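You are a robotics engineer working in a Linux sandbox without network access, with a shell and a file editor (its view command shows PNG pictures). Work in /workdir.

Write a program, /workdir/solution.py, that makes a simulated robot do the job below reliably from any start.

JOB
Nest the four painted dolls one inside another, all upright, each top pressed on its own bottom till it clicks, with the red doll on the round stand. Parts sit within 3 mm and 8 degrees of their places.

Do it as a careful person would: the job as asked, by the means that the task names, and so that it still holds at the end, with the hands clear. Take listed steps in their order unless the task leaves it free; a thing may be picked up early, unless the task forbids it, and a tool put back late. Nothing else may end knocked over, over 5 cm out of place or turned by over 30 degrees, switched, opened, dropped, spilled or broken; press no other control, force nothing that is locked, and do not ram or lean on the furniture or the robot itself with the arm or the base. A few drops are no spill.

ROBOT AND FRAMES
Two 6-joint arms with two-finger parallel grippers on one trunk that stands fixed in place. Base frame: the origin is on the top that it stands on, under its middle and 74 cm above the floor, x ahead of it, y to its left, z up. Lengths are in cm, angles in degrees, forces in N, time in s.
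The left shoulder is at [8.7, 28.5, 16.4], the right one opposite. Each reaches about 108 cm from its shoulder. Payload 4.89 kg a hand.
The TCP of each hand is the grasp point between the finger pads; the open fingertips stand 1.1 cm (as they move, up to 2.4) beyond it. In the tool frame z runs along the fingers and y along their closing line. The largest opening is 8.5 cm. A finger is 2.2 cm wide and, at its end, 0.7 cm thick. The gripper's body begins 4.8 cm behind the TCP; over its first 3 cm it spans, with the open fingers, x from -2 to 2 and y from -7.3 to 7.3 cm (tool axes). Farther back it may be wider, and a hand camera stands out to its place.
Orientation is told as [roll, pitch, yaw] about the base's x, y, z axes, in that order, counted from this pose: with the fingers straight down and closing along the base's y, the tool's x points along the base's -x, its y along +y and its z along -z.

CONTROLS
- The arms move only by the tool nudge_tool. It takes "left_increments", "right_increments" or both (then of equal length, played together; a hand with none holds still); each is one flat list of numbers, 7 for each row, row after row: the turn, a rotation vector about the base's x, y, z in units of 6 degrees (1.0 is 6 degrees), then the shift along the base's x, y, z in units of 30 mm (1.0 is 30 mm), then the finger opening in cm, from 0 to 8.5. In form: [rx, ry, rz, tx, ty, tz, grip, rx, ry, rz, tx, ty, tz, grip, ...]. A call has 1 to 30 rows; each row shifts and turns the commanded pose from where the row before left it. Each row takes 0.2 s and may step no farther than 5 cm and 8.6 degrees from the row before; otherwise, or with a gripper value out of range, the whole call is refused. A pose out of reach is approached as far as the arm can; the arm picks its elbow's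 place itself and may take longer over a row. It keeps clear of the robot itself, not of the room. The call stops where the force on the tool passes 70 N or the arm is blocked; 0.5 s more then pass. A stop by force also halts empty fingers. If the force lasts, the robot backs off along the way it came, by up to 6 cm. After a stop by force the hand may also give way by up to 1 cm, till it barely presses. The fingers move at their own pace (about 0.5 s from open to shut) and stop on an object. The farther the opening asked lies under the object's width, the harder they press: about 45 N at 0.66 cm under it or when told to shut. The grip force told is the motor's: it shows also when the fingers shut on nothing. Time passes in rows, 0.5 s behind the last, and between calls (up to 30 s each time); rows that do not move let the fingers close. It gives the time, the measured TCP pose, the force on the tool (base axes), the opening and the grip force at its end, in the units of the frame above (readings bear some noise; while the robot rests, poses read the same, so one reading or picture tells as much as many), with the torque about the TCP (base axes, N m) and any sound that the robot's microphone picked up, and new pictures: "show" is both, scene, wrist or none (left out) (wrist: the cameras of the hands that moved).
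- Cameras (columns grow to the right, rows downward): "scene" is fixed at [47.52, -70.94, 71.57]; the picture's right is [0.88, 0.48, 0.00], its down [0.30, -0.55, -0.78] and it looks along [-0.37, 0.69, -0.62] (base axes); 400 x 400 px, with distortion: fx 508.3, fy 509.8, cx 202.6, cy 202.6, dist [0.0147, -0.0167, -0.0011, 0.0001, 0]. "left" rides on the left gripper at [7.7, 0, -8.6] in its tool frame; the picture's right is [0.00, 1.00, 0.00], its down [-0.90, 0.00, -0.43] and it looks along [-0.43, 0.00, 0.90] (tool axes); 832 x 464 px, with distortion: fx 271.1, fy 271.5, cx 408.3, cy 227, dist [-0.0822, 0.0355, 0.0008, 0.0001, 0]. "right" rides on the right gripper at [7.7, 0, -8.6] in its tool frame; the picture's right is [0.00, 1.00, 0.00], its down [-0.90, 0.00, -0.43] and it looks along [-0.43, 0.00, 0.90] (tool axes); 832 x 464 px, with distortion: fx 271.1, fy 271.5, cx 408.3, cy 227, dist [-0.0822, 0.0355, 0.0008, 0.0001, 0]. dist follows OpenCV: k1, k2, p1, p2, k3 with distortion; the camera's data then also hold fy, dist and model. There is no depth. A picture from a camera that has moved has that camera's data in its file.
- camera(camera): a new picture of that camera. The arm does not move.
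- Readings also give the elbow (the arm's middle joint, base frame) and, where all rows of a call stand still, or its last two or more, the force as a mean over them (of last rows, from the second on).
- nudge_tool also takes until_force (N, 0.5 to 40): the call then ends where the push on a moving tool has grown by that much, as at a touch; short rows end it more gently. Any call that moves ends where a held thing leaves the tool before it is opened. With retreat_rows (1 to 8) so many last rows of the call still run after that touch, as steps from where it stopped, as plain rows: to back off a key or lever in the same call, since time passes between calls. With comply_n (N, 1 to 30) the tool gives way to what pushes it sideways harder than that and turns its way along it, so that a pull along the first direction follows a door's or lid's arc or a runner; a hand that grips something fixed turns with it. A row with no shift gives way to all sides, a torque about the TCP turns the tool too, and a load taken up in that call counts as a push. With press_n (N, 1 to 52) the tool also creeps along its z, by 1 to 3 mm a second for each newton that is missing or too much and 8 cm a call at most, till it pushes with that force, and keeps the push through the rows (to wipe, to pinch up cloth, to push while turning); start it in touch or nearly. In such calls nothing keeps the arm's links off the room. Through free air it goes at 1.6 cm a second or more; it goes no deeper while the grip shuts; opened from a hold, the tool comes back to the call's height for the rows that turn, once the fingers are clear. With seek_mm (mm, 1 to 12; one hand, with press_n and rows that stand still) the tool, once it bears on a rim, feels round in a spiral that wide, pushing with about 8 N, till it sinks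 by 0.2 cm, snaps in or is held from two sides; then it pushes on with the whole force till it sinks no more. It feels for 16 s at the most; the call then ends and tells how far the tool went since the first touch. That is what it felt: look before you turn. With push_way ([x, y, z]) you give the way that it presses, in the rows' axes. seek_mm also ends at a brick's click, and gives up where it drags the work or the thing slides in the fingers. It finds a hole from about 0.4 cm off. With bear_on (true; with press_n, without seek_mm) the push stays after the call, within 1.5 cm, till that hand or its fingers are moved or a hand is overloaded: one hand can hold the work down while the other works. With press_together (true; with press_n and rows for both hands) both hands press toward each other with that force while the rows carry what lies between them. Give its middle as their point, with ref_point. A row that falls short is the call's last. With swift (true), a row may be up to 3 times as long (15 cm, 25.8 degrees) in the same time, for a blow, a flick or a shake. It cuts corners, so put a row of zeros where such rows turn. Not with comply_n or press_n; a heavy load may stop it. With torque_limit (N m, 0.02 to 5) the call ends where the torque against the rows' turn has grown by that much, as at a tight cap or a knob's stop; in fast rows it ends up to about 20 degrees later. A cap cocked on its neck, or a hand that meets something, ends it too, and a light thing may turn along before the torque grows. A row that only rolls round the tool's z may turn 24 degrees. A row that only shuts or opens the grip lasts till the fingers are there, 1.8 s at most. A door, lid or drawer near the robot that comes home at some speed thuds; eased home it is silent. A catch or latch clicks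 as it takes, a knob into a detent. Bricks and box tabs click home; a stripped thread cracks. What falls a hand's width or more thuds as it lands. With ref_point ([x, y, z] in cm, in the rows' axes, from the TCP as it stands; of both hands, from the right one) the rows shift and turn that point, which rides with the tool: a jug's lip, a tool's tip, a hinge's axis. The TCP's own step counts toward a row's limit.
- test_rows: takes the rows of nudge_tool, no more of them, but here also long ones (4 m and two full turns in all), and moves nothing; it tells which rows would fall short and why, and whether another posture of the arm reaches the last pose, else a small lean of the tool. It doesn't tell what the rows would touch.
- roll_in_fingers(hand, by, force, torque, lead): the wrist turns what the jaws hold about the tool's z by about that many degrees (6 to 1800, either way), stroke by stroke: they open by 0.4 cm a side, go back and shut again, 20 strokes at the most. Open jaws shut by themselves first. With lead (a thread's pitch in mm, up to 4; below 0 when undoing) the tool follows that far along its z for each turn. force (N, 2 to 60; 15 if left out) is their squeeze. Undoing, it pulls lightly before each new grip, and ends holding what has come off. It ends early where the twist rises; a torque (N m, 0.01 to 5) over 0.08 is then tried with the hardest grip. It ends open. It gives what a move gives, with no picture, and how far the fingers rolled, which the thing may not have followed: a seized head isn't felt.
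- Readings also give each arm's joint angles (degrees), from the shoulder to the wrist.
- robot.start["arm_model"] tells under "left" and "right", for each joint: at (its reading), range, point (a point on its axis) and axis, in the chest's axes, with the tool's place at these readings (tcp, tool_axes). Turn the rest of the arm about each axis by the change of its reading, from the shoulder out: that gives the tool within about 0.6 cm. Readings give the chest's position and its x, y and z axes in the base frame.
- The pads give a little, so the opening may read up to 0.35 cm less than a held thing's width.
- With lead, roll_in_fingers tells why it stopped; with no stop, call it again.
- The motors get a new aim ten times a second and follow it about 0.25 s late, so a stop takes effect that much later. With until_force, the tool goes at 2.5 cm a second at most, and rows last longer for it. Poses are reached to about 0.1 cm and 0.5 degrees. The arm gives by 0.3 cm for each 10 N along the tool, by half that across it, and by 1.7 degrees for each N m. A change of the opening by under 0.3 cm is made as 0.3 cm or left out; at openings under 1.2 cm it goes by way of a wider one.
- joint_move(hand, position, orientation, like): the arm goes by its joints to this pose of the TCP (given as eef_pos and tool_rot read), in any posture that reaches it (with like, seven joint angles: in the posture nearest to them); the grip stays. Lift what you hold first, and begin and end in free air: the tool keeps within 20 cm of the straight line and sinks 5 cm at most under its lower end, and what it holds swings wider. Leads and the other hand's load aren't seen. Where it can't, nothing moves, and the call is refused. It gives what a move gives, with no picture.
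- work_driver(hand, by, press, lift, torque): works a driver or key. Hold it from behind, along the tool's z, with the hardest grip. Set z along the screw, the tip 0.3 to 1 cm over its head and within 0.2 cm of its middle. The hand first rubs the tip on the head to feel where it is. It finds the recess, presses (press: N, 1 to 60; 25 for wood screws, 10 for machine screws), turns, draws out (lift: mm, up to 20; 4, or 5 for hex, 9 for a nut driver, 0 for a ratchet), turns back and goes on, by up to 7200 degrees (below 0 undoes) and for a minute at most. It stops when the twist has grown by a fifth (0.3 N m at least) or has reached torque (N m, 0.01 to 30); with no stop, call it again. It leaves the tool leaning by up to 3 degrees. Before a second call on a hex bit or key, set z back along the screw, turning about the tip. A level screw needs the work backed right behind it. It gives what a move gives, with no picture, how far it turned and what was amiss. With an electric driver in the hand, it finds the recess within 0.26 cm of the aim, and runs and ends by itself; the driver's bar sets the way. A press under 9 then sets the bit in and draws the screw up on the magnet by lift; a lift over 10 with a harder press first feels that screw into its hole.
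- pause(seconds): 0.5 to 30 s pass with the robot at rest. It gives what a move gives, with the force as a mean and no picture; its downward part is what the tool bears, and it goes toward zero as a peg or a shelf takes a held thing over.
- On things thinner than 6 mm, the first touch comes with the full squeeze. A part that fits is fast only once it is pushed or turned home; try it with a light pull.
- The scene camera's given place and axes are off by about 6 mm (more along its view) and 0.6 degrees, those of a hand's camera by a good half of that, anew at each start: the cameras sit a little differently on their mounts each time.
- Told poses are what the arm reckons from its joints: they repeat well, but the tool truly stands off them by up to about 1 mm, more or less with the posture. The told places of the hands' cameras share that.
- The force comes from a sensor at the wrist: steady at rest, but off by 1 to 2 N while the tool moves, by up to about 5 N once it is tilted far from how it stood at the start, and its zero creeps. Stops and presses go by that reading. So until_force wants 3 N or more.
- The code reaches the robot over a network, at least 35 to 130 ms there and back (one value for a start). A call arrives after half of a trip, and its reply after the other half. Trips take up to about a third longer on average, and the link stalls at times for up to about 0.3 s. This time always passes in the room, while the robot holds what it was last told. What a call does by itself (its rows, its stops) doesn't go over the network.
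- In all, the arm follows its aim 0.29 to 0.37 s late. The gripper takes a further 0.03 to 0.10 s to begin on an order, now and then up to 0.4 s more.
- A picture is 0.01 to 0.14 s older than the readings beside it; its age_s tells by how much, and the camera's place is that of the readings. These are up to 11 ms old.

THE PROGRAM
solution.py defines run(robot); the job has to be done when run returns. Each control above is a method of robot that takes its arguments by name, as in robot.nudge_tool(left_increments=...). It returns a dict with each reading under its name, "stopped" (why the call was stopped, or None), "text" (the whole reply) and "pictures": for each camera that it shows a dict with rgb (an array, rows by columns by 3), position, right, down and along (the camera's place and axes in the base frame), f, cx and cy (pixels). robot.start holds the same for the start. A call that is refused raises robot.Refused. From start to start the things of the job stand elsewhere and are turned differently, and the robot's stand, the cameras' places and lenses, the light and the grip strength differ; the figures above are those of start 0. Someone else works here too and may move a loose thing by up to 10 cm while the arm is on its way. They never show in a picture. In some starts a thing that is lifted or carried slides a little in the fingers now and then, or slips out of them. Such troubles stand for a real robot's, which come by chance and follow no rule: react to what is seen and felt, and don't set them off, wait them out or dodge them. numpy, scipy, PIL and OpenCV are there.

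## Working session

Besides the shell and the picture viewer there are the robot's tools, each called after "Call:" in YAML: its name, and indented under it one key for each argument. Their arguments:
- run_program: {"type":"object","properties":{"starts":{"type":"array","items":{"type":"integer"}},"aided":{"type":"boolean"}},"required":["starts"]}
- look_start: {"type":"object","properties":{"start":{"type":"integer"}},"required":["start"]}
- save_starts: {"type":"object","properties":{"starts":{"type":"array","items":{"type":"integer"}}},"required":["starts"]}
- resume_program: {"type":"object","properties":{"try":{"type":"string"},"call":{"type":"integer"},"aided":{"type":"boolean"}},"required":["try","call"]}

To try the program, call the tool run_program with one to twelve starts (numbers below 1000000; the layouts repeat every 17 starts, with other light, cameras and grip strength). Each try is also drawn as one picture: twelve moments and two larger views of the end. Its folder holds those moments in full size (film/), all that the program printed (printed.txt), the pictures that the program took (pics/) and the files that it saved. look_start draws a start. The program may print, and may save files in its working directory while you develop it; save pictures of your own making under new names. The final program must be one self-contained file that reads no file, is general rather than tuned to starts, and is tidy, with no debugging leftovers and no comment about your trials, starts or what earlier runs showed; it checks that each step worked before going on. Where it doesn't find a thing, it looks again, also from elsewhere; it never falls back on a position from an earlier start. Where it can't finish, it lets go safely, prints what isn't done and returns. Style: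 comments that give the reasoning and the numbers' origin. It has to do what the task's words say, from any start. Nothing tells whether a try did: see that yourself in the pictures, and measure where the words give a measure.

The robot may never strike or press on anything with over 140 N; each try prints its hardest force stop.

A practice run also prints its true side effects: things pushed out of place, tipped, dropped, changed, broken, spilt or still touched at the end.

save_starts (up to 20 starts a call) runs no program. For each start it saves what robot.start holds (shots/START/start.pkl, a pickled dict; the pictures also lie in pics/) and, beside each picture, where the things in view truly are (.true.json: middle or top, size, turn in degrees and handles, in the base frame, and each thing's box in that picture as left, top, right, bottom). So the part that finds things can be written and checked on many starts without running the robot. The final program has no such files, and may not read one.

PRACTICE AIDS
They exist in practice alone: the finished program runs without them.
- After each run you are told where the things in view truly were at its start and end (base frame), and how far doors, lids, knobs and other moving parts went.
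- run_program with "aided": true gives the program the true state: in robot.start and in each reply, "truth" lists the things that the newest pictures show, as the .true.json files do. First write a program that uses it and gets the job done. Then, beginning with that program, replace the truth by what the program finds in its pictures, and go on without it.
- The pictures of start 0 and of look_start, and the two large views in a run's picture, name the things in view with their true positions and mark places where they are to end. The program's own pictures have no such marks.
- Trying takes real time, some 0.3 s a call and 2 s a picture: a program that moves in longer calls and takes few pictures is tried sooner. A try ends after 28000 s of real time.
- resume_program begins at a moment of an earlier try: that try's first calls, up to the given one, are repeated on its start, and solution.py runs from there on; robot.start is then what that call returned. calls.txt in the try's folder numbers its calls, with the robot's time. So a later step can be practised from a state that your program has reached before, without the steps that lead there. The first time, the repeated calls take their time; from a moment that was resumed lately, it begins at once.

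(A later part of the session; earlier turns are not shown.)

Call:
run_program:
  starts: [9]
  aided: true

```text
start 9: the program ran to its end; ended at 59 s after 45 calls; force stops 0; side effects: none; picture: runs/002_start9/film.png
truly, at the start (base frame, cm): red doll bottom middle [39.7, -10.0, 2.7], turned 98.0 degrees; blue doll bottom middle [19.0, 5.3, 2.2], turned 11.0 degrees; green doll bottom middle [15.4, -24.6, 1.6], turned -170.0 degrees; little yellow doll middle [38.0, 7.2, 2.0], turned 142.0 degrees; green doll top middle [44.7, 8.5, 1.9], turned -75.0 degrees; blue doll top middle [21.7, -7.3, 2.7], turned -52.0 degrees; red doll top middle [19.2, 17.1, 3.4], turned -164.0 degrees
truly, at the end (base frame, cm): red doll bottom middle [39.7, -10.0, 2.7], turned 98.0 degrees; blue doll bottom middle [19.0, 5.3, 2.2], turned 11.0 degrees; green doll bottom middle [15.4, -24.6, 1.6], turned -170.0 degrees; little yellow doll middle [38.0, 7.2, 2.0], turned 142.0 degrees; green doll top middle [44.7, 8.5, 1.9], turned -75.0 degrees; blue doll top middle [21.7, -7.3, 2.7], turned -52.0 degrees; red doll top middle [19.2, 17.1, 3.4], turned -164.0 degrees
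 89.7, 45.0] 16.0
go right [21.7 -7.3  7.3] [0, 0, 90] -> [21.77, -7.32, 7.28] [0.1, -0.1, 90.2] None [44.9, -3.3, 0.0, 137.5, 134.2, 89.9, -45.3] 19.2
go right [21.7 -7.3 14. ] [0, 0, 0] -> [21.65, -7.31, 14.02] [-0.2, 0.0, 0.2] None [45.2, -11.0, 0.0, 131.4, 120.3, 90.1, 44.9] 22.4
go right [19.   5.3 14. ] [0, 0, 0] -> [19.0, 5.28, 13.96] [-0.2, 0.3, -0.2] None [58.7, 5.2, 0.0, 116.3, 121.3, 89.9, 58.9] 23.7
go right [19.   5.3  6.4] [0, 0, 0] -> [19.05, 5.31, 6.47] [0.2, -0.1, -0.2] None [58.7, 12.2, 0.0, 122.0, 134.5, 90.0, 58.9] 24.8
go right [19.   5.3  6.4] [0, 0, 90] -> [19.05, 5.3, 6.29] [0.0, -0.2, 90.3] None [58.7, 12.4, 0.0, 122.0, 134.6, 89.9, -31.6] 27.9
go right [19.   5.3 14. ] [0, 0, 0] -> [19.05, 5.29, 14.02] [0.0, 0.0, 0.0] None [58.7, 5.1, 0.0, 116.5, 121.6, 90.0, 58.7] 31.1
go right [19.2 17.1 14. ] [0, 0, 0] -> [19.11, 17.12, 13.94] [-0.3, 0.0, 0.0] None [64.7, 19.8, 0.0, 97.8, 117.4, 90.1, 64.7] 32.4
go right [19.2 17.1  8.8] [0, 0, 0] -> [19.24, 17.07, 8.8] [0.4, 0.0, 0.0] None [64.5, 23.3, 0.0, 101.8, 125.4, 89.9, 64.5] 33.5
go right [19.2 17.1  8.8] [0, 0, 90] -> [19.26, 17.09, 8.8] [-0.1, 0.1, 90.0] None [64.6, 23.5, 0.0, 101.3, 124.7, 90.1, -25.4] 36.6
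go right [19.2 17.1 14. ] [0, 0, 0] -> [19.13, 17.1, 13.98] [0.0, -0.1, 0.1] None [64.7, 19.7, 0.0, 98.0, 117.8, 90.1, 64.7] 39.8
go right [38.   7.2 14. ] [0, 0, 0] -> [38.02, 7.12, 14.05] [0.1, 0.0, 0.2] None [43.7, 17.3, 0.0, 101.3, 118.6, 89.9, 43.5] 41.5
go right [38.   7.2  6. ] [0, 0, 0] -> [37.92, 7.28, 5.94] [-0.2, 0.3, -0.3] None [43.8, 23.8, 0.0, 105.9, 129.4, 89.9, 44.1] 42.6
go right [38.   7.2  6. ] [0, 0, 90] -> [38.03, 7.11, 5.94] [0.0, -0.2, 89.9] None [43.6, 23.6, 0.0, 106.4, 130.2, 89.9, -46.2] 45.7
go right [38.   7.2 14. ] [0, 0, 0] -> [38.05, 7.26, 14.01] [0.1, -0.3, 0.1] None [43.8, 17.4, 0.0, 101.3, 118.9, 90.1, 43.7] 48.9
go right [44.7  8.5 14. ] [0, 0, 0] -> [44.76, 8.46, 13.98] [-0.3, 0.5, 0.2] None [40.3, 23.7, 0.0, 92.0, 115.2, 89.9, 40.1] 50.0
go right [44.7  8.5  5.8] [0, 0, 0] -> [44.71, 8.57, 5.87] [0.1, -0.2, 0.1] None [40.4, 29.2, 0.0, 97.5, 127.0, 90.0, 40.4] 51.1
go right [44.7  8.5  5.8] [0, 0, 90] -> [44.68, 8.39, 5.67] [0.2, 0.1, 89.7] None [40.3, 29.4, 0.0, 97.5, 126.7, 90.0, -49.4] 54.2
go right [44.7  8.5 14. ] [0, 0, 0] -> [44.68, 8.55, 13.95] [-0.1, -0.1, 0.1] None [40.5, 23.6, 0.0, 92.5, 116.0, 90.1, 40.3] 57.4
go right [32  3  7] [0, 0, 0] -> [31.94, 3.01, 7.07] [0.0, -0.3, 0.2] None [45.2, 15.0, 0.0, 117.0, 132.2, 90.2, 45.0] 58.9
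```

```bash
cd /workdir/runs/002_start9; ls . pics film; head -c 5000 printed.txt | cut -c1-1500; head -20 calls.txt | cut -c1-200
```

```text
.:
calls.txt
film
film.png
log.pkl
pics
printed.txt
solution.py

film:
00_0s.png
01_6s.png
02_13s.png
03_19s.png
04_25s.png
05_31s.png
06_31s.png
07_37s.png
08_43s.png
09_49s.png
10_54s.png
11_59s.png

pics:
000_left.json
000_left.png
000_right.json
000_right.png
000_scene.json
000_scene.png
002_right.json
002_right.png
005_right.json
005_right.png
007_right.json
007_right.png
011_right.json
011_right.png
013_right.json
013_right.png
018_right.json
018_right.png
021_right.json
021_right.png
026_right.json
026_right.png
028_right.json
028_right.png
033_right.json
033_right.png
036_right.json
036_right.png
041_right.json
041_right.png
043_right.json
043_right.png
048_right.json
048_right.png
051_right.json
051_right.png
054_right.json
054_right.png
[{'name': 'red doll bottom', 'centre': [39.7, -10.0, 2.7], 'size': [5.8, 5.8, 5.5], 'yaw': 98.0, 'tilt': 0, 'foot_top_z': [0.0, 5.5]}, {'name': 'blue doll bottom', 'centre': [19.0, 5.3, 2.2], 'size': [4.6, 4.6, 4.4], 'yaw': 11.0, 'tilt': 0, 'foot_top_z': [0.0, 4.4]}, {'name': 'green doll bottom', 'centre': [15.4, -24.6, 1.6], 'size': [3.3, 3.3, 3.3], 'yaw': -170.0, 'tilt': 0, 'foot_top_z': [0.0, 3.3]}, {'name': 'little yellow doll', 'centre': [38.0, 7.2, 2.0], 'size': [2.1, 2.1, 4.0], 'yaw': 142.0, 'tilt': 0, 'foot_top_z': [0.0, 4.0]}, {'name': 'green doll top', 'centre': [44.7, 8.5, 1.9], 'size': [3.3, 3.3, 3.8], 'yaw': -75.0, 'tilt': 0, 'foot_top_z': [0.0, 3.8]}, {'name': 'blue doll top', 'centre': [21.7, -7.3, 2.7], 'size': [4.6, 4.6, 5.3], 'yaw': -52.0, 'tilt': 0, 'foot_top_z': [0.0, 5.3]}, {'name': 'red doll top', 'centre': [19.2, 17.1, 3.4], 'size': [5.8, 5.8, 6.8], 'yaw': -164.0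, 'tilt': 0, 'foot_top_z': [0.0, 6.8]}]
['Refused', '__class__', '__copy__', '__deepcopy__', '__delattr__', '__dict__', '__dir__', '__doc__', '__eq__', '__firstlineno__', '__format__', '__ge__', '__getattr__', '__getattribute__', '__getstate__', '__gt__', '__hash__', '__init__', '__init_subclass__', '__le__', '__lt__', '__module__', '__ne__', '__new__', '__reduce__', '__reduce_ex__', '__repr__', '__setattr__', '__sizeof__', '__static_attributes__', '__str__', '__subclasshook__', '__weakref__', '_answer', '_n', 'start']
go right [ 45 -10  30] [0, 0, 0] -> [44.97, -9.94, 30.0] [-0.2, -0.1, -0.1] None [24.1, -0.3, 0.0, 97.2, 96.9, 90.2, 24.2] 1.3
clock: 1.3
left_eef_pos: [60.24, 20.38, 27.36]
left_tool_rot: [0.0, 0.0, 0.0]
left_force: [0.1, -0.2, 0.1]
left_wrist_torque: [0.03, 0.01, 0.0]
left_opening: 8.53
left_gripper_force: 0.0
left_joint angles: [8.5, 11.1, 0.0, 88.5, 99.6, 90.0, 8.4]
left_elbow: [14.01, 40.11, 58.08]
right_eef_pos: [44.97, -9.94, 30.0]
right_tool_rot: [-0.2, -0.1, -0.1]
right_force: [0.2, 0.3, 0.7]
right_wrist_torque: [-0.04, 0.06, 0.02]
right_opening: 8.53
right_gripper_force: 0.0
right_joint angles: [24.1, -0.3, 0.0, 97.2, 96.9, 90.2, 24.2]
right_elbow: [5.51, -41.5, 58.9]
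right joints allow a turn about the tool's z of: [150.0, -190.0]
chest position: [0.03, -0.0, 16.41]
chest axes: [[1.0, 0.0, 0.0], [0.0, 1.0, 0.0], [0.0, 0.0, 1.0]]
{'stopped': None, 'text': 'taken', 'taken': '', 'truth': [{'name': 'red doll bottom', 'centre': [39.7, -10.0, 2.7], 'size': [5.8, 5.8, 5.5], 'yaw': 98.0, 'tilt': 0, 'foot_top_z': [0.0, 5.5]}, {'name': 'blue doll bottom', 'centre': [19.0, 5.3, 2.2], 'size': [4.6, 4.6, 4.4], 'yaw': 11.0, 'tilt': 0, 'foot_top_z': [0.0, 4.4]}, {'name': 'green doll bottom', 'centre': [15.4, -24.6, 1.6], 'size': [3.3, 3.3, 3.3], 'yaw': -170.0, 'tilt': 0, 'foot_top_z': [0.0, 3.3]}, {'name': 'little yellow doll', 'centre': [38.0, 7.2, 2.0], 'size': [2.1, 2.1, 4.0], 'yaw': 142.0, 'tilt': 0, 'foot_top_z': [0.0, 4.0]}, {'name': 'green doll top', 'centre': [44.7, 8.5, 1.9], 'size': [3.3, 3.3, 3.8], 'yaw': -75.0, 'tilt': 0, 'foot_top_z': [0.0, 3.8]}, {'name': 'blue doll top', 'centre': [21.7, -7.3, 2.7], 'size': [4.6, 4.6, 5.3], 'yaw': -52.0, 'tilt': 0, 'foot_top_z': [0.0, 5.3]}, {'name': 'red doll top', 'centre': [19.2, 17.1, 3.4], 'size': [5.8, 5.8, 6.8], 'yaw': -164.0, 'tilt': 0, 'foot_top_z': [0.0, 6.8]}]}
{'stopped': None, 'text': "right hand would fall short: row 2 (row 2: the arm would meet the robot's body; short by 3.7 cm and 0.0 degrees; no clear posture reaches the last pose from here; it does with the tool turned by [0.0, 15.0, 0.0] degrees about the base axes)", 'right hand would fall short': "row 2 (row 2: the arm would meet the robot's body; short by 3.7 cm and 0.0 degrees; no clear posture reaches the last pose from here; it does with the tool turned by [0.0, 15.0, 0.0] degrees about the base axes)", 'truth': [{'name': 'red doll bottom', 'centre': [39.7, -10.0, 2.7], 'size': [5.8, 5.8, 5.5], 'yaw': 98.0, 'tilt': 0, 'foot_top_z':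 [0.0, 5.5]}, {'name': 'blue doll bottom', 'centre': [19.0, 5.3, 2.2], 'size': [4.6, 4.6, 4.4], 'yaw': 11.0, 'tilt': 0, 'foot_top_z': [0.0, 4.4]}, {'name': 'green doll bottom', 'centre': [15.4, -24.6, 1.6], 'size': [3.3, 3.3, 3.3], 'yaw': -170.0, 'tilt': 0, 'foot_top_z': [0.0, 3.3]}, {'name': 'little yellow doll', 'centre': [38.0, 7.2, 2.0], 'size': [2.1, 2.1, 4.0], 'yaw': 142.0, 'tilt': 0, 'foot_top_z': [0.0, 4.0]}, {'name': 'green doll top', 'centre': [44.7, 8.5, 1.9], 'size': [3.3, 3.3, 3.8], 'yaw': -75.0, 'tilt': 0, 'foot_top_z': [0.0, 3.8]}, {'name': 'blue doll top', 'centre': [21.7, -7.3, 2.7], 'size': [4.6, 4.6, 5.3], 'yaw': -52.0, 'tilt': 0, 'foot_top_z': [0.0, 5.3]}, {'name': 'red doll top', 'centre': [19.2, 17.1, 3.4], 'size': [5.8, 5.8, 6.8], 'yaw': -164.0, 'tilt': 0, 'foot_top_z': [0.0, 6.8]}], 'pictures': {}}
go right [32  0 30] [0, 0, 0] -> [31.98, -0.08, 29.97] [-0.1, -0.2, -0.1] None [42.5, -2.0, 0.0, 98.9, 96.9, 90.2, 42.6] 2.9
go right [32  0 20] [0, 0, 0] -> [32.07, 0.01, 20.01] [0.1, 0.3, 0.3] None [42.3, 1.7, 0.0, 110.3, 111.9, 89.7, 42.0] 4.3
go
1 1.3 s nudge_tool
2 1.4 s camera
3 1.4 s test_rows
4 2.9 s nudge_tool
5 3.0 s camera
6 4.3 s nudge_tool
7 4.3 s camera
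8 5.8 s nudge_tool
9 6.9 s nudge_tool
10 7.0 s camera
11 10.1 s nudge_tool
12 10.1 s camera
13 13.2 s nudge_tool
14 14.9 s nudge_tool
15 16.0 s nudge_tool
16 16.1 s camera
17 19.2 s nudge_tool
18 19.2 s camera
19 22.4 s nudge_tool
20 23.7 s nudge_tool
```

View /workdir/runs/002_start9/film.png

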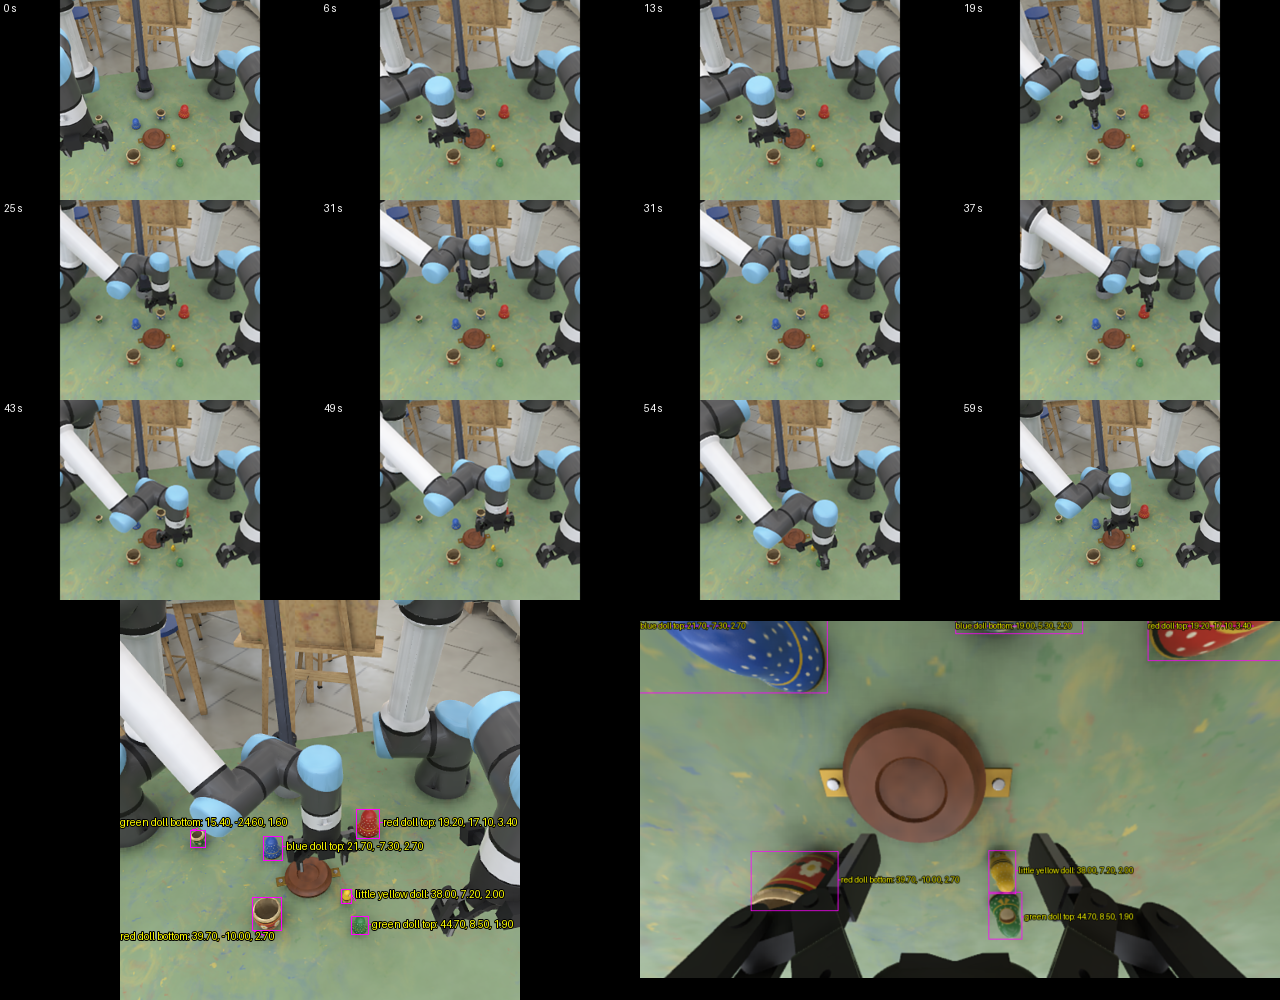

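```bash
cd /workdir/runs/002_start9/pics; python3 -c "
import cv2,numpy as np
def c(n,x0=290,x1=530,y0=220,y1=464): 
    return cv2.resize(cv2.imread(n+'_right.png')[y0:y0+240,x0:x1],None,fx=1.7,fy=1.7,interpolation=cv2.INTER_CUBIC)
ns=['011','018','026','033','041','048','013','021','028','036','043','051']
ims=[c(n) for n in ns]
cv2.imwrite('/tmp/a.png',np.vstack([np.hstack(ims[i*4:i*4+4]) for i in range(3)]))
cv2.imwrite('/tmp/b.png',np.vstack([cv2.imread('005_right.png'),cv2.imread('007_right.png')]))
"
```

```text
(no output)
```

View /tmp/a.png

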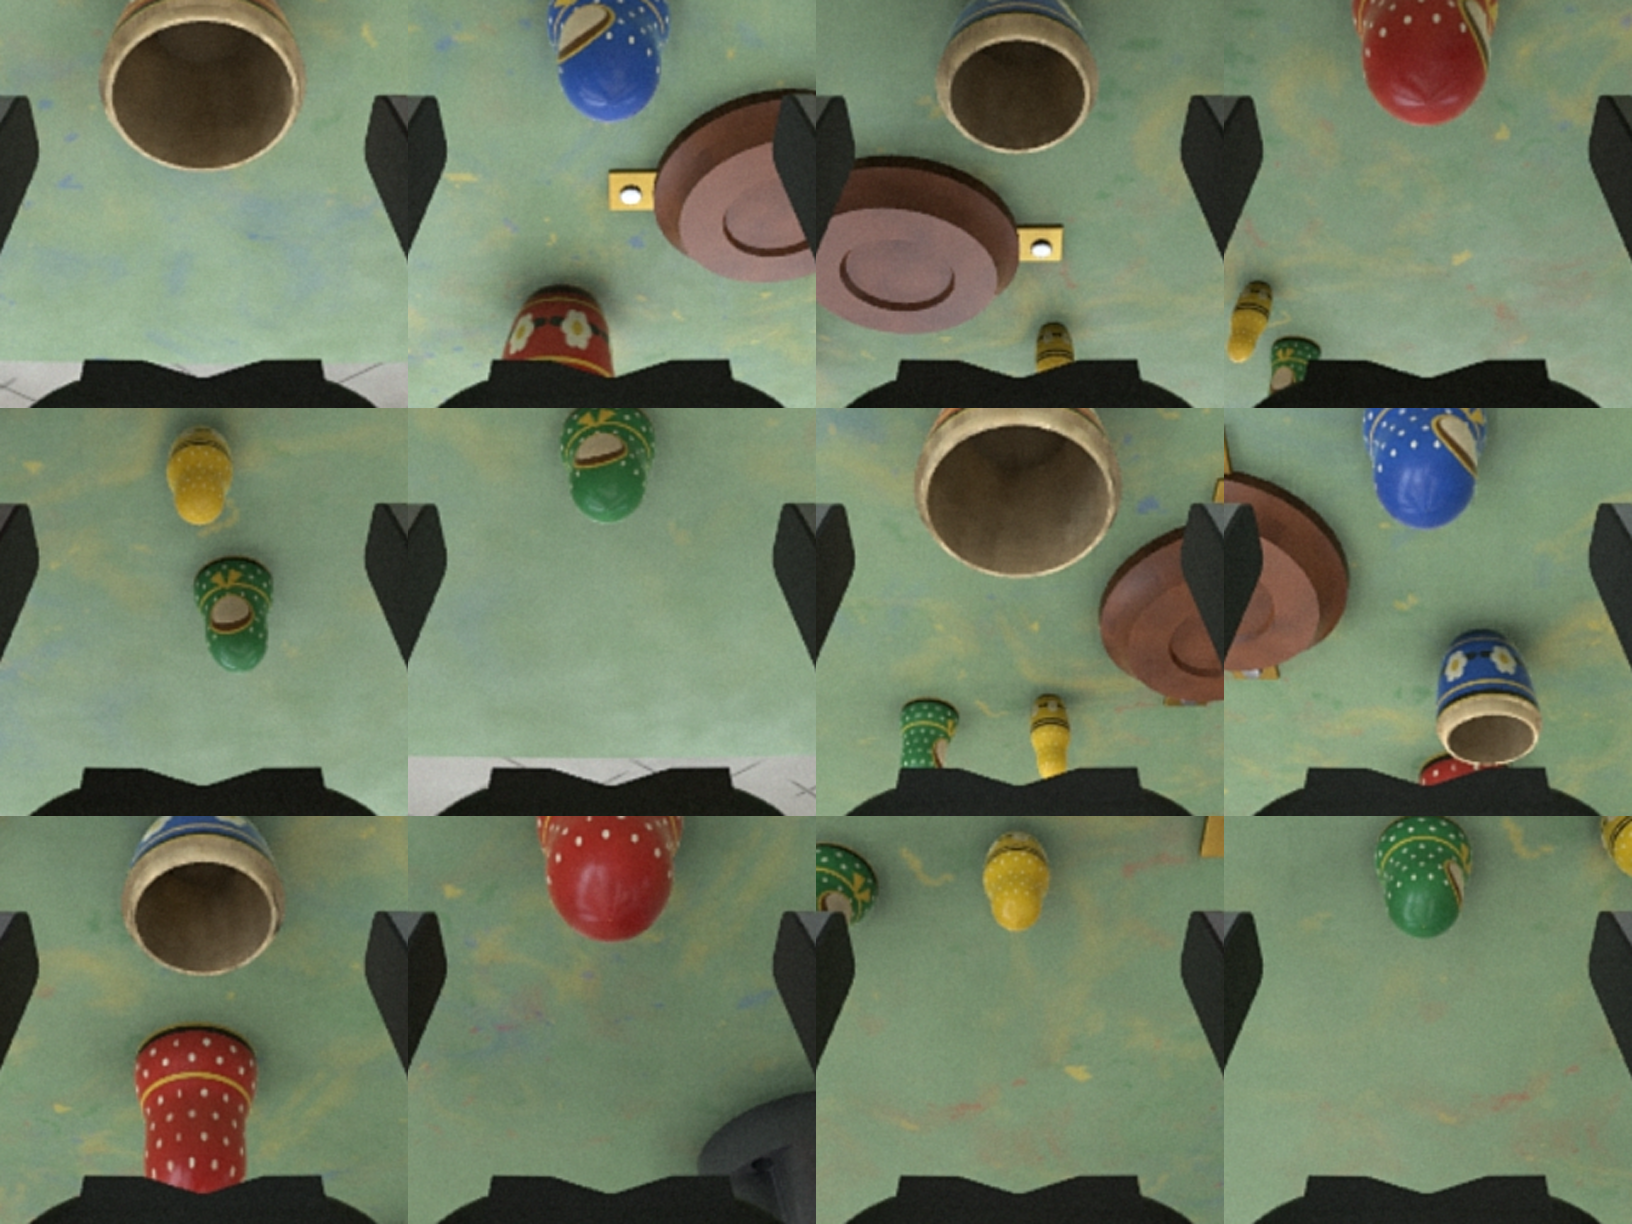

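View /tmp/b.png

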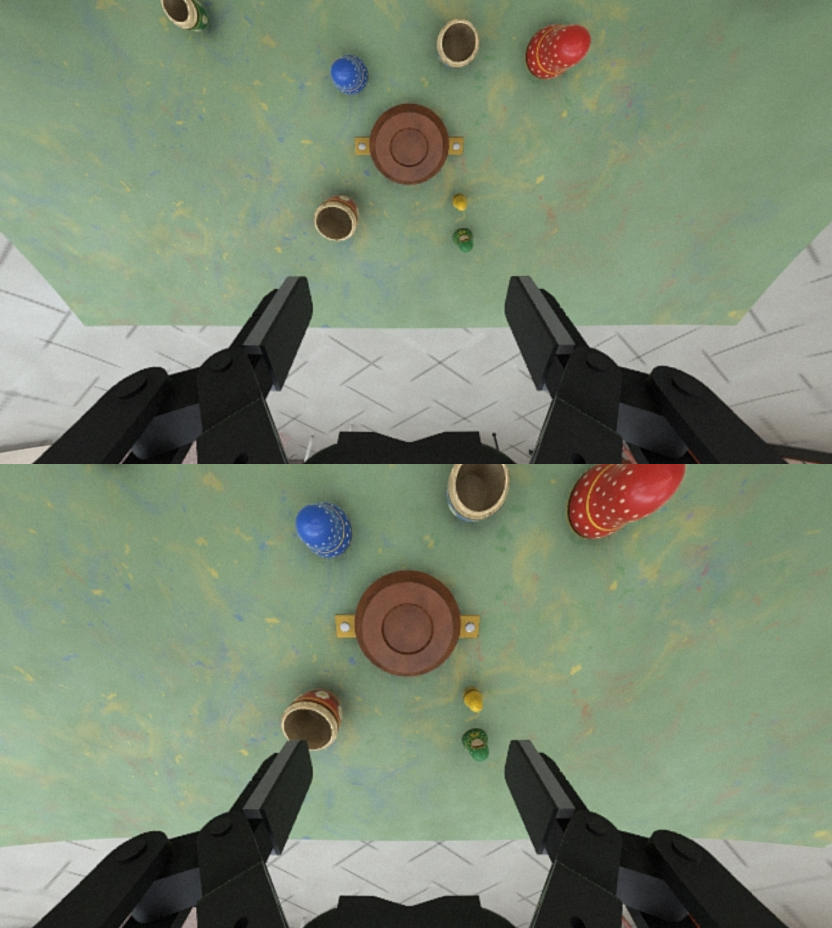

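```bash
cd /workdir && cat > dev/base.py <<'EOF'
import numpy as np, pickle, time
from scipy.spatial.transform import Rotation as Rot
R0=np.diag([-1.,1,-1])
def rot_of(rpy): return Rot.from_euler('xyz',rpy,degrees=True).as_matrix()
class H:
    def __init__(s,robot): s.r=robot; s.last=robot.start; s.log=[]
    def pose(s,h): return np.array(s.last[h+'_eef_pos'],float), rot_of(s.last[h+'_tool_rot'])
    def rows(s,h,p,R,g,step=4.5):
        p0,Ra=s.pose(h)
        rv=np.degrees(Rot.from_matrix(R@Ra.T).as_rotvec()); d=np.array(p)-p0
        n=int(max(1,np.ceil(np.linalg.norm(d)/step),np.ceil(np.linalg.norm(rv)/8)))
        return [list(rv/n/6)+list(d/n/3)+[g]]*n
    def show(s,h,tag):
        l=s.last
        print(tag,'->',l[h+'_eef_pos'],l[h+'_tool_rot'],'F',l[h+'_force'],'T',l[h+'_wrist_torque'],'o',l[h+'_opening'],l[h+'_gripper_force'],l['stopped'],l['clock'],{k:v for k,v in l.items() if not k.startswith(('left_','right_','chest','right j','left j')) and k not in('text','stopped','clock','pictures','truth')} or '')
    def raw(s,h,rows,**k):
        s.last=s.r.nudge_tool(**{h+'_increments':[float(x) for r in rows for x in r]},**k); s.show(h,'raw')
    def go(s,h,p,rpy,g=8.5,step=4.5,**k):
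        rows=s.rows(h,p,rot_of(rpy),g,step)
        for i in range(0,len(rows),30):
            s.last=s.r.nudge_tool(**{h+'_increments':[float(x) for r in rows[i:i+30] for x in r]},**k)
        s.show(h,f'go {np.round(p,2)} {rpy}')
    def pic(s,c,tag):
        o=s.r.camera(camera=c); s.log.append((tag,c,o,{k:v for k,v in s.last.items() if k!='pictures'})); return o
EOF
cat dev/base.py > solution.py; cat >> solution.py <<'EOF'
def run(robot):
    h=H(robot)
    T={t['name']:t for t in robot.start['truth']}
    h.go('right',[45,-10,30],[0,0,0])
    for i in range(3):
        h.last=robot.pause(seconds=0.5); h.show('right','pause')
    for i in range(2): h.raw('right',[[0,0,0,0,0,0,8.5]])
    for i in range(4): h.raw('right',[[0,0,0,0.01,0,0,8.5]])
    for i in range(4): h.raw('right',[[0,0,0,0,-0.02,0,8.5]])
    for i in range(4): h.go('right',[45,-10,30],[0,0,0])
    for n,yaw in [('red doll bottom',180),('blue doll top',180),('blue doll bottom',180),('red doll top',180),('little yellow doll',180),('green doll top',180),('green doll bottom',180)]:
        c=np.array(T[n]['centre']); top=T[n]['foot_top_z'][1]
        arm='right' if c[1]<15 else 'left'
        if n=='red doll top': h.go('right',[50,-30,25],[0,0,0])
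        if n=='little yellow doll': h.go('left',[50,40,25],[0,0,0])
        if n=='green doll bottom': 
            h.go('right',[50,-45,25],[0,0,0]); arm='left'; h.go('left',[40,0,25],[0,0,0])
        h.go(arm,[c[0],c[1],18],[0,0,0])
        for yaw,pitch,dz,dx in [(0,0,2,0),(90,0,2,0),(-90,0,2,0),(0,0,2,-7),(0,-30,3,0),(0,-45,3,1)]:
            d=rot_of([0,0,yaw])@[dx,0,0]
            p=[c[0]+d[0],c[1]+d[1],max(top+dz,8.5 if dx or pitch else 0)]
            h.go(arm,p,[0,pitch,yaw]); h.pic(arm,n)
        h.go(arm,[c[0],c[1],18],[0,0,0])
    pickle.dump(h.log,open('log.pkl','wb'))
EOF
```

```text
(no output)
```

Call:
run_program:
  starts: [1]
  aided: true

```text
start 1: the program ran to its end; ended at 131 s after 120 calls; force stops 0; side effects: none; picture: runs/003_start1/film.png
truly, at the start (base frame, cm): red doll bottom middle [40.8, 0.6, 2.7], turned 121.0 degrees; blue doll bottom middle [22.7, 13.3, 2.2], turned 142.0 degrees; green doll bottom middle [38.0, -26.5, 1.6], turned 85.0 degrees; little yellow doll middle [45.0, -11.6, 2.0], turned -88.0 degrees; green doll top middle [28.9, 28.5, 1.9], turned 100.0 degrees; blue doll top middle [24.1, -18.9, 2.7], turned 10.0 degrees; red doll top middle [34.2, 20.9, 3.4], turned -33.0 degrees
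truly, at the end (base frame, cm): red doll bottom middle [40.1, 9.6, 2.7], turned 120.0 degrees; blue doll bottom middle [22.7, 13.3, 2.2], turned 142.0 degrees; green doll bottom middle [38.0, -26.5, 1.6], turned 85.0 degrees; little yellow doll middle [45.0, -11.6, 2.0], turned -88.0 degrees; green doll top middle [28.9, 28.5, 1.9], turned 100.0 degrees; blue doll top middle [24.1, -18.9, 2.7], turned 10.0 degrees; red doll top middle [34.2, 20.9, 3.4], turned -33.0 degrees
 arm can': 'row 1 (row 1: joint 6 at its end (1 is at the shoulder); short by 1.9 cm and 8.0 degrees)'}
go [40  0 25] [0, 0, 0] -> [39.88, 0.1, 24.95] [0.2, 0.3, -0.1] F [-0.3, 0.3, -0.2] T [-0.08, -0.01, 0.02] o 8.51 0.1 None 123.7 
go [ 38.  -26.5  18. ] [0, 0, 0] -> [39.9, 0.14, 24.97] [0.0, 0.3, -0.1] F [-0.4, 0.8, -0.2] T [-0.12, -0.02, 0.01] o 8.51 0.2 None 124.6 {'left hand out of reach, approached as far as the arm can': 'row 1 (row 1: the arm would meet the other arm; short by 3.9 cm and 0.0 degrees)'}
go [ 38.  -26.5   5.3] [0, 0, 0] -> [39.9, 0.14, 24.98] [0.0, 0.3, -0.1] F [-0.2, 0.6, 0.0] T [-0.1, -0.01, 0.01] o 8.51 0.0 None 125.5 {'left hand out of reach, approached as far as the arm can': 'row 1 (row 1: the arm would meet the other arm; short by 4.1 cm and 0.0 degrees)'}
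go [ 38.  -26.5   5.3] [0, 0, 90] -> [39.9, 0.14, 24.98] [0.0, 0.3, -0.1] F [-0.6, 0.6, -0.1] T [-0.09, -0.06, 0.02] o 8.51 0.1 None 126.5 {'left hand out of reach, approached as far as the arm can': 'row 1 (row 1: the arm would meet the other arm; short by 2.8 cm and 8.0 degrees)'}
go [ 38.  -26.5   5.3] [0, 0, -90] -> [39.9, 0.14, 24.98] [0.0, 0.3, -0.1] F [-0.5, 0.8, -0.1] T [-0.13, -0.05, 0.01] o 8.51 0.1 None 127.5 {'left hand out of reach, approached as far as the arm can': 'row 1 (row 1: the arm would meet the other arm; short by 2.8 cm and 7.0 degrees)'}
go [ 31.  -26.5   8.5] [0, 0, 0] -> [39.9, 0.14, 24.98] [0.0, 0.3, -0.1] F [-0.6, 0.6, 0.0] T [-0.1, -0.06, 0.01] o 8.51 0.1 None 128.4 {'left hand out of reach, approached as far as the arm can': 'row 1 (row 1: the arm would meet the other arm; short by 4.1 cm and 0.0 degrees)'}
go [ 38.  -26.5   8.5] [0, -30, 0] -> [39.9, 0.14, 24.98] [0.0, 0.3, -0.1] F [-0.4, 0.6, -0.2] T [-0.1, -0.03, 0.02] o 8.51 0.0 None 129.4 {'left hand out of reach, approached as far as the arm can': 'row 1 (row 1: the arm would meet the other arm; short by 4.5 cm and 4.0 degrees)'}
go [ 39.  -26.5   8.5] [0, -45, 0] -> [39.9, 0.14, 24.98] [0.0, 0.3, -0.1] F [-0.4, 0.5, -0.1] T [-0.08, -0.03, 0.02] o 8.51 0.0 None 130.4 {'left hand out of reach, approached as far as the arm can': 'row 1 (row 1: the arm would meet the other arm; short by 4.5 cm and 6.0 degrees)'}
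go [ 38.  -26.5  18. ] [0, 0, 0] -> [39.9, 0.14, 24.97] [0.0, 0.3, -0.1] F [-0.5, 0.7, -0.2] T [-0.11, -0.04, 0.02] o 8.51 0.1 None 131.4 {'left hand out of reach, approached as far as the arm can': 'row 1 (row 1: the arm would meet the other arm; short by 3.9 cm and 0.0 degrees)'}
```

```bash
cd /workdir/runs/003_start1; head -16 printed.txt | cut -c1-130; grep -n "out of reach" printed.txt | head -12 | sed 's/F \[.*None//' | cut -c1-260; python3 -c "
import pickle,cv2,numpy as np
L=pickle.load(open('log.pkl','rb'))
ims=[]
for i,(tag,c,o,l) in enumerate(L):
    for t in o['truth']:
        if t['name']=='red doll bottom' and i<8: print(i,t['centre'])
    if i%6 in (3,5) and i<36:
        t=[t for t in o['truth'] if t['name']==tag][0]
        b=t['box']; cx=(b[0]+b[2])//2; cy=(b[1]+b[3])//2
        im=cv2.getRectSubPix(o['pictures'][c]['rgb'][:,:,::-1].copy(),(200,200),(cx,cy))
        ims.append(cv2.resize(im,None,fx=2,fy=2,interpolation=cv2.INTER_CUBIC))
cv2.imwrite('/tmp/a.png',np.vstack([np.hstack(ims[i*4:i*4+4]) for i in range(3)]))
"
```

```text
go [ 45 -10  30] [0, 0, 0] -> [44.96, -9.98, 29.97] [-0.1, -0.1, 0.0] F [0.3, 0.3, -0.1] T [-0.04, 0.04, 0.0] o 8.51 0.3 None 1.7 
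pause -> [44.99, -9.99, 29.96] [0.0, 0.0, 0.0] F [0.4, 0.1, 0.1] T [-0.01, 0.05, 0.0] o 8.51 0.0 None 2.8 
pause -> [44.98, -9.99, 29.96] [0.0, 0.0, 0.0] F [0.7, 0.0, 0.1] T [0.01, 0.09, 0.0] o 8.51 0.0 None 3.8 
pause -> [44.98, -9.99, 29.96] [0.0, 0.0, 0.0] F [0.5, 0.2, 0.1] T [-0.01, 0.06, 0.0] o 8.51 0.2 None 4.9 
raw -> [44.98, -9.99, 29.96] [0.0, 0.0, 0.0] F [0.5, -0.1, -0.1] T [0.02, 0.06, 0.0] o 8.51 0.1 None 5.8 
raw -> [44.98, -9.99, 29.96] [0.0, 0.0, 0.0] F [0.5, 0.1, -0.2] T [0.0, 0.07, 0.0] o 8.51 0.1 None 6.7 
raw -> [44.98, -9.99, 29.96] [0.0, 0.0, 0.0] F [0.7, 0.0, -0.1] T [0.02, 0.11, 0.0] o 8.51 0.0 None 7.6 
raw -> [45.07, -9.95, 29.94] [0.0, 0.0, 0.0] F [0.0, 0.0, -0.1] T [0.0, -0.01, 0.0] o 8.51 0.0 None 8.6 
raw -> [45.06, -9.95, 29.95] [0.0, 0.0, 0.0] F [0.2, 0.1, -0.1] T [-0.01, 0.02, 0.0] o 8.51 0.1 None 9.5 
raw -> [45.06, -9.95, 29.95] [0.0, 0.0, 0.0] F [0.3, 0.0, -0.2] T [0.0, 0.03, 0.01] o 8.51 0.1 None 10.4 
raw -> [45.09, -10.08, 29.98] [0.0, 0.0, 0.0] F [0.1, 0.1, -0.4] T [-0.01, 0.0, 0.01] o 8.51 0.0 None 11.3 
raw -> [45.09, -10.08, 29.97] [0.0, 0.0, 0.0] F [0.0, 0.1, -0.5] T [-0.02, 0.0, -0.01] o 8.51 0.1 None 12.2 
raw -> [45.09, -10.17, 29.94] [0.0, 0.0, 0.0] F [0.2, 0.2, -0.3] T [-0.03, 0.02, 0.0] o 8.51 0.2 None 13.1 
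raw -> [45.13, -10.28, 29.94] [0.0, 0.0, 0.0] F [0.4, 0.5, -0.1] T [-0.08, 0.05, 0.0] o 8.51 0.1 None 14.1 
go [ 45 -10  30] [0, 0, 0] -> [44.98, -9.98, 30.06] [0.0, 0.0, 0.0] F [0.0, 0.1, 0.0] T [0.01, 0.0, 0.0] o 8.51 0.0 None 15.0 
go [ 45 -10  30] [0, 0, 0] -> [44.95, -9.96, 29.96] [0.0, 0.0, 0.0] F [0.2, 0.1, 0.4] T [-0.02, 0.03, 0.0] o 8.51 0.1 None 16.0 
22:go [40.8  0.6  7.5] [0, 0, -90] -> [40.71, 0.71, 7.56] [0.2, -0.1, -147.6]  27.8 {'right hand out of reach, approached as far as the arm can': 'row 16 (row 16: joint 6 at its end (1 is at the shoulder); short by 0.1 cm and 3.0 degrees)'}
23:go [33.8  0.6  8.5] [0, 0, 0] -> [40.69, 0.81, 7.54] [0.2, -0.1, -147.7]  29.0 {'right hand out of reach, approached as far as the arm can': 'row 1 (row 1: joint 6 at its end (1 is at the shoulder); short by 0.3 cm and 8.0 degrees)'}
24:go [40.8  0.6  8.5] [0, -30, 0] -> [40.59, 0.89, 7.55] [0.7, -0.3, -147.2]  30.0 {'right hand out of reach, approached as far as the arm can': 'row 1 (row 1: joint 6 at its end (1 is at the shoulder); short by 0.1 cm and 8.0 degrees)'}
25:go [41.8  0.6  8.5] [0, -45, 0] -> [40.53, 1.01, 7.54] [1.3, 0.0, -147.2]  30.9 {'right hand out of reach, approached as far as the arm can': 'row 1 (row 1: joint 6 at its end (1 is at the shoulder); short by 0.2 cm and 7.0 degrees)'}
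26:go [40.8  0.6 18. ] [0, 0, 0] -> [40.45, 1.07, 7.53] [1.4, 0.0, -146.7]  31.9 {'right hand out of reach, approached as far as the arm can': 'row 1 (row 1: joint 6 at its end (1 is at the shoulder); short by 0.5 cm and 8.0 degrees)'}
27:go [ 24.1 -18.9  18. ] [0, 0, 0] -> [40.34, 1.04, 7.62] [1.4, 0.0, -146.7]  32.9 {'right hand out of reach, approached as far as the arm can': 'row 1 (row 1: joint 6 at its end (1 is at the shoulder); short by 1.4 cm and 8.0 degrees)'}
28:go [ 24.1 -18.9   7.3] [0, 0, 0] -> [40.24, 1.03, 7.62] [1.8, -0.2, -146.7]  33.8 {'right hand out of reach, approached as far as the arm can': 'row 1 (row 1: joint 6 at its end (1 is at the shoulder); short by 1.3 cm and 8.0 degrees)'}
30:go [ 24.1 -18.9   7.3] [0, 0, -90] -> [24.08, -18.88, 7.22] [0.1, 0.2, -159.7]  41.5 {'right hand out of reach, approached as far as the arm can': 'row 15 (row 15: joint 6 at its end (1 is at the shoulder); short by 0.1 cm and 7.0 degrees)'}
31:go [ 17.1 -18.9   8.5] [0, 0, 0] -> [23.96, -18.8, 7.23] [0.1, 0.2, -159.3]  42.5 {'right hand out of reach, approached as far as the arm can': 'row 1 (row 1: joint 6 at its end (1 is at the shoulder); short by 0.3 cm and 8.0 degrees)'}
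32:go [ 24.1 -18.9   8.5] [0, -30, 0] -> [23.95, -18.61, 7.31] [0.6, 0.1, -158.8]  43.5 {'right hand out of reach, approached as far as the arm can': 'row 1 (row 1: joint 6 at its end (1 is at the shoulder); short by 0.2 cm and 7.0 degrees)'}
33:go [ 25.1 -18.9   8.5] [0, -45, 0] -> [23.92, -18.51, 7.31] [1.1, 0.0, -157.8]  44.5 {'right hand out of reach, approached as far as the arm can': 'row 1 (row 1: joint 6 at its end (1 is at the shoulder); short by 0.1 cm and 7.0 degrees)'}
34:go [ 24.1 -18.9  18. ] [0, 0, 0] -> [23.87, -18.42, 7.29] [1.5, 0.3, -157.3]  45.5 {'right hand out of reach, approached as far as the arm can': 'row 1 (row 1: joint 6 at its end (1 is at the shoulder); short by 0.5 cm and 8.0 degrees)'}
0 [40.4, 6.3, 2.7]
1 [40.1, 9.6, 2.7]
2 [40.1, 9.6, 2.7]
3 [40.1, 9.6, 2.7]Traceback (most recent call last):
  File "<string>", line 10, in <module>
    b=t['box']; cx=(b[0]+b[2])//2; cy=(b[1]+b[3])//2
      ~^^^^^^^
KeyError: 'box'
```

View /tmp/a.png

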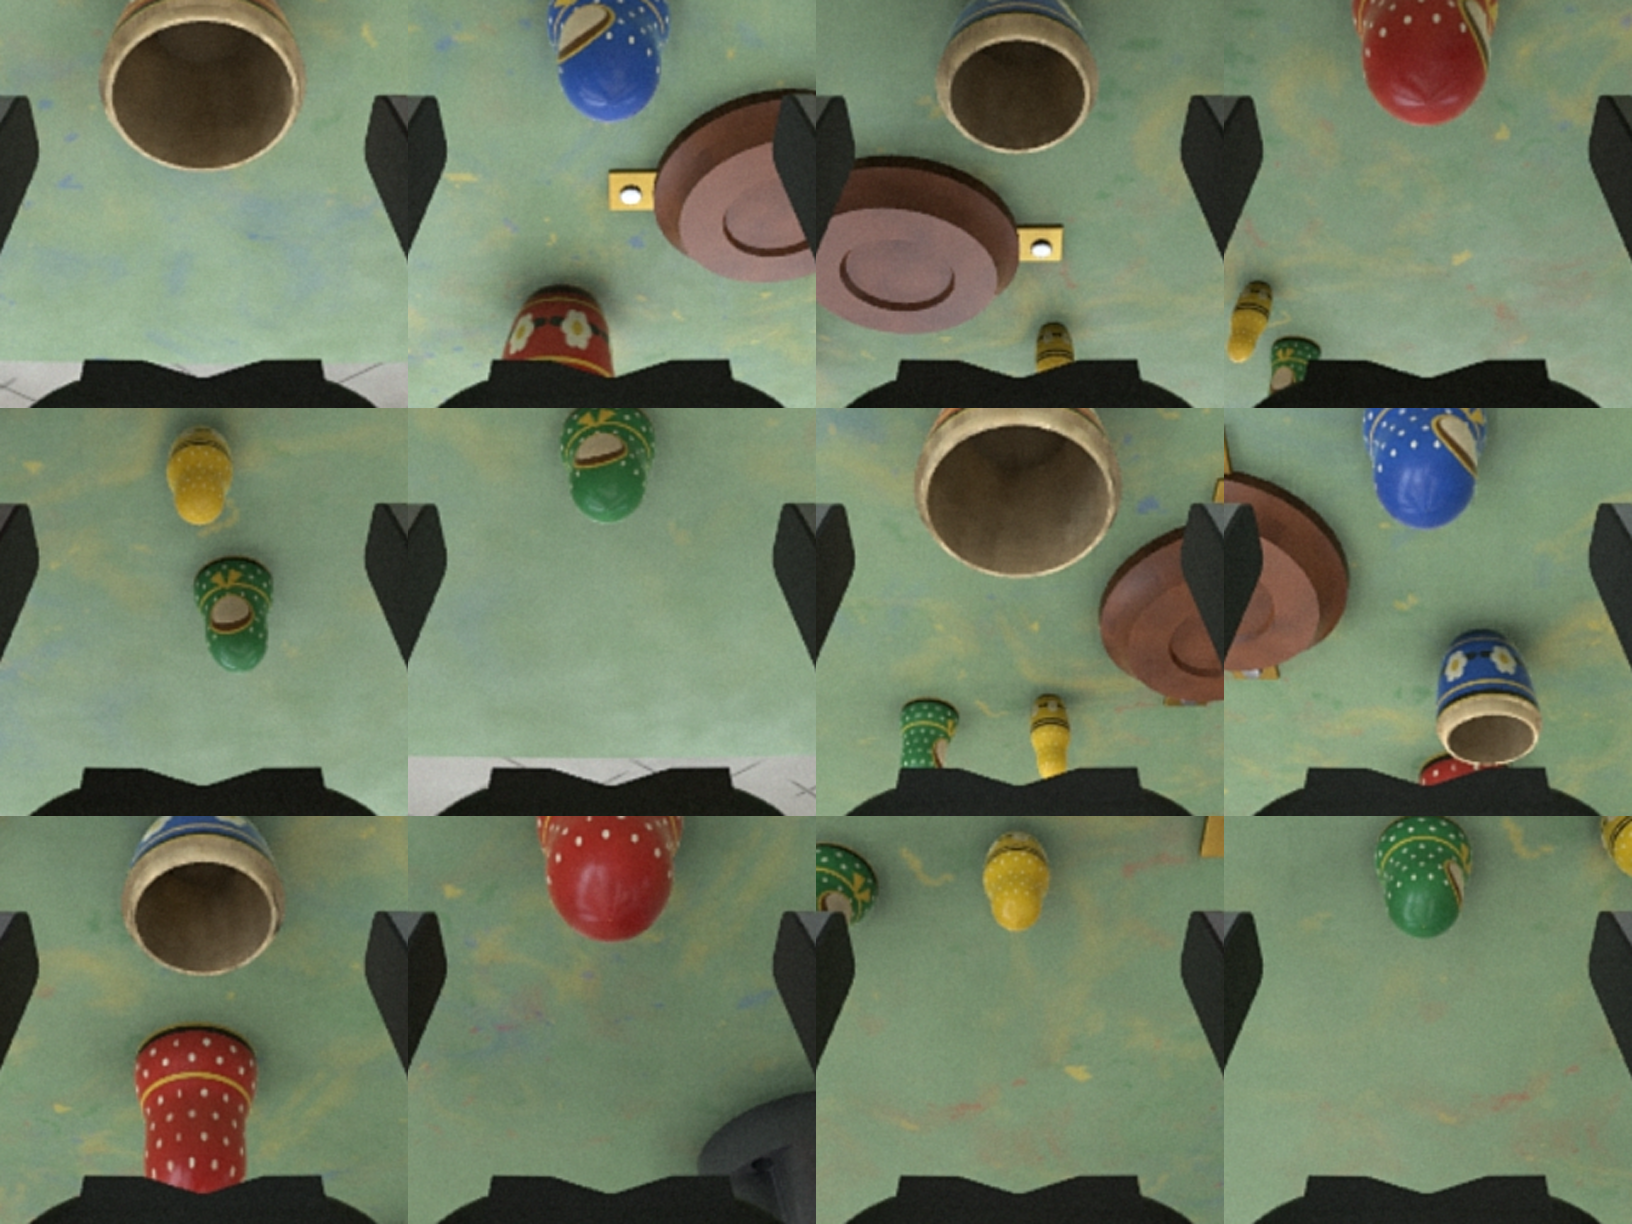

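```bash
cd /workdir && python3 - <<'EOF'
s=open('dev/base.py').read()
old=s[s.index("    def rows("):s.index("    def show(")]
new='''    def rows(s,h,p,rpy,g,step=4.5):
        p0,Ra=s.pose(h); e0=np.array(s.last[h+'_tool_rot'],float); e1=np.array(rpy,float)
        az=s.last[h+'_joint angles'][0]*(1 if h=='right' else -1)
        e0[2]=(e0[2]-az+180)%360-180+az
        d=np.array(p)-p0
        n=int(max(1,np.ceil(np.linalg.norm(d)/step),np.ceil(np.linalg.norm(e1-e0)/7.5)))
        out=[]
        for i in range(1,n+1):
            Rb=rot_of(e0+(e1-e0)*i/n); rv=np.degrees(Rot.from_matrix(Rb@Ra.T).as_rotvec()); Ra=Rb
            out.append(list(rv/6)+list(d/n/3)+[g])
        return out
'''
s=s.replace(old,new).replace("rows=s.rows(h,p,rot_of(rpy),g,step)","rows=s.rows(h,p,rpy,g,step)")
open('dev/base.py','w').write(s)
EOF
cat dev/base.py > solution.py; cat >> solution.py <<'EOF'
def run(robot):
    h=H(robot)
    T={t['name']:t for t in robot.start['truth']}
    h.go('right',[45,-10,30],[0,0,0])
    T['stand']={'centre':[32.3,3.7,1],'foot_top_z':[0,2]}
    for n in ['red doll bottom','blue doll top','green doll bottom','little yellow doll','stand','blue doll bottom','red doll top','green doll top']:
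        c=np.array(T[n]['centre']); top=T[n]['foot_top_z'][1]
        arm='right' if c[1]<15 else 'left'
        if n=='red doll top': h.go('right',[45,-45,25],[0,0,0])
        h.go(arm,[c[0],c[1],18],[0,0,0]); h.go(arm,[c[0],c[1],10],[0,0,0]); h.last=robot.pause(seconds=2)
        for t in h.pic(arm,n)['truth']: T[t['name']]=t
        c=np.array(T[n]['centre'])
        for yaw,pitch,dz,dx in [(-90,0,2,0),(90,0,2,0),(0,0,2,0),(0,0,2,-7),(0,-30,3,0),(0,-45,3,1)]:
            d=rot_of([0,0,yaw])@[dx,0,0]
            p=[c[0]+d[0],c[1]+d[1],max(top+dz,9 if dx or pitch else 0)]
            h.go(arm,p,[0,pitch,yaw]); h.last=robot.pause(seconds=0.5); h.pic(arm,n)
        h.go(arm,[c[0],c[1],18],[0,0,0])
    pickle.dump(h.log,open('log.pkl','wb'))
EOF
```

```text
(no output)
```

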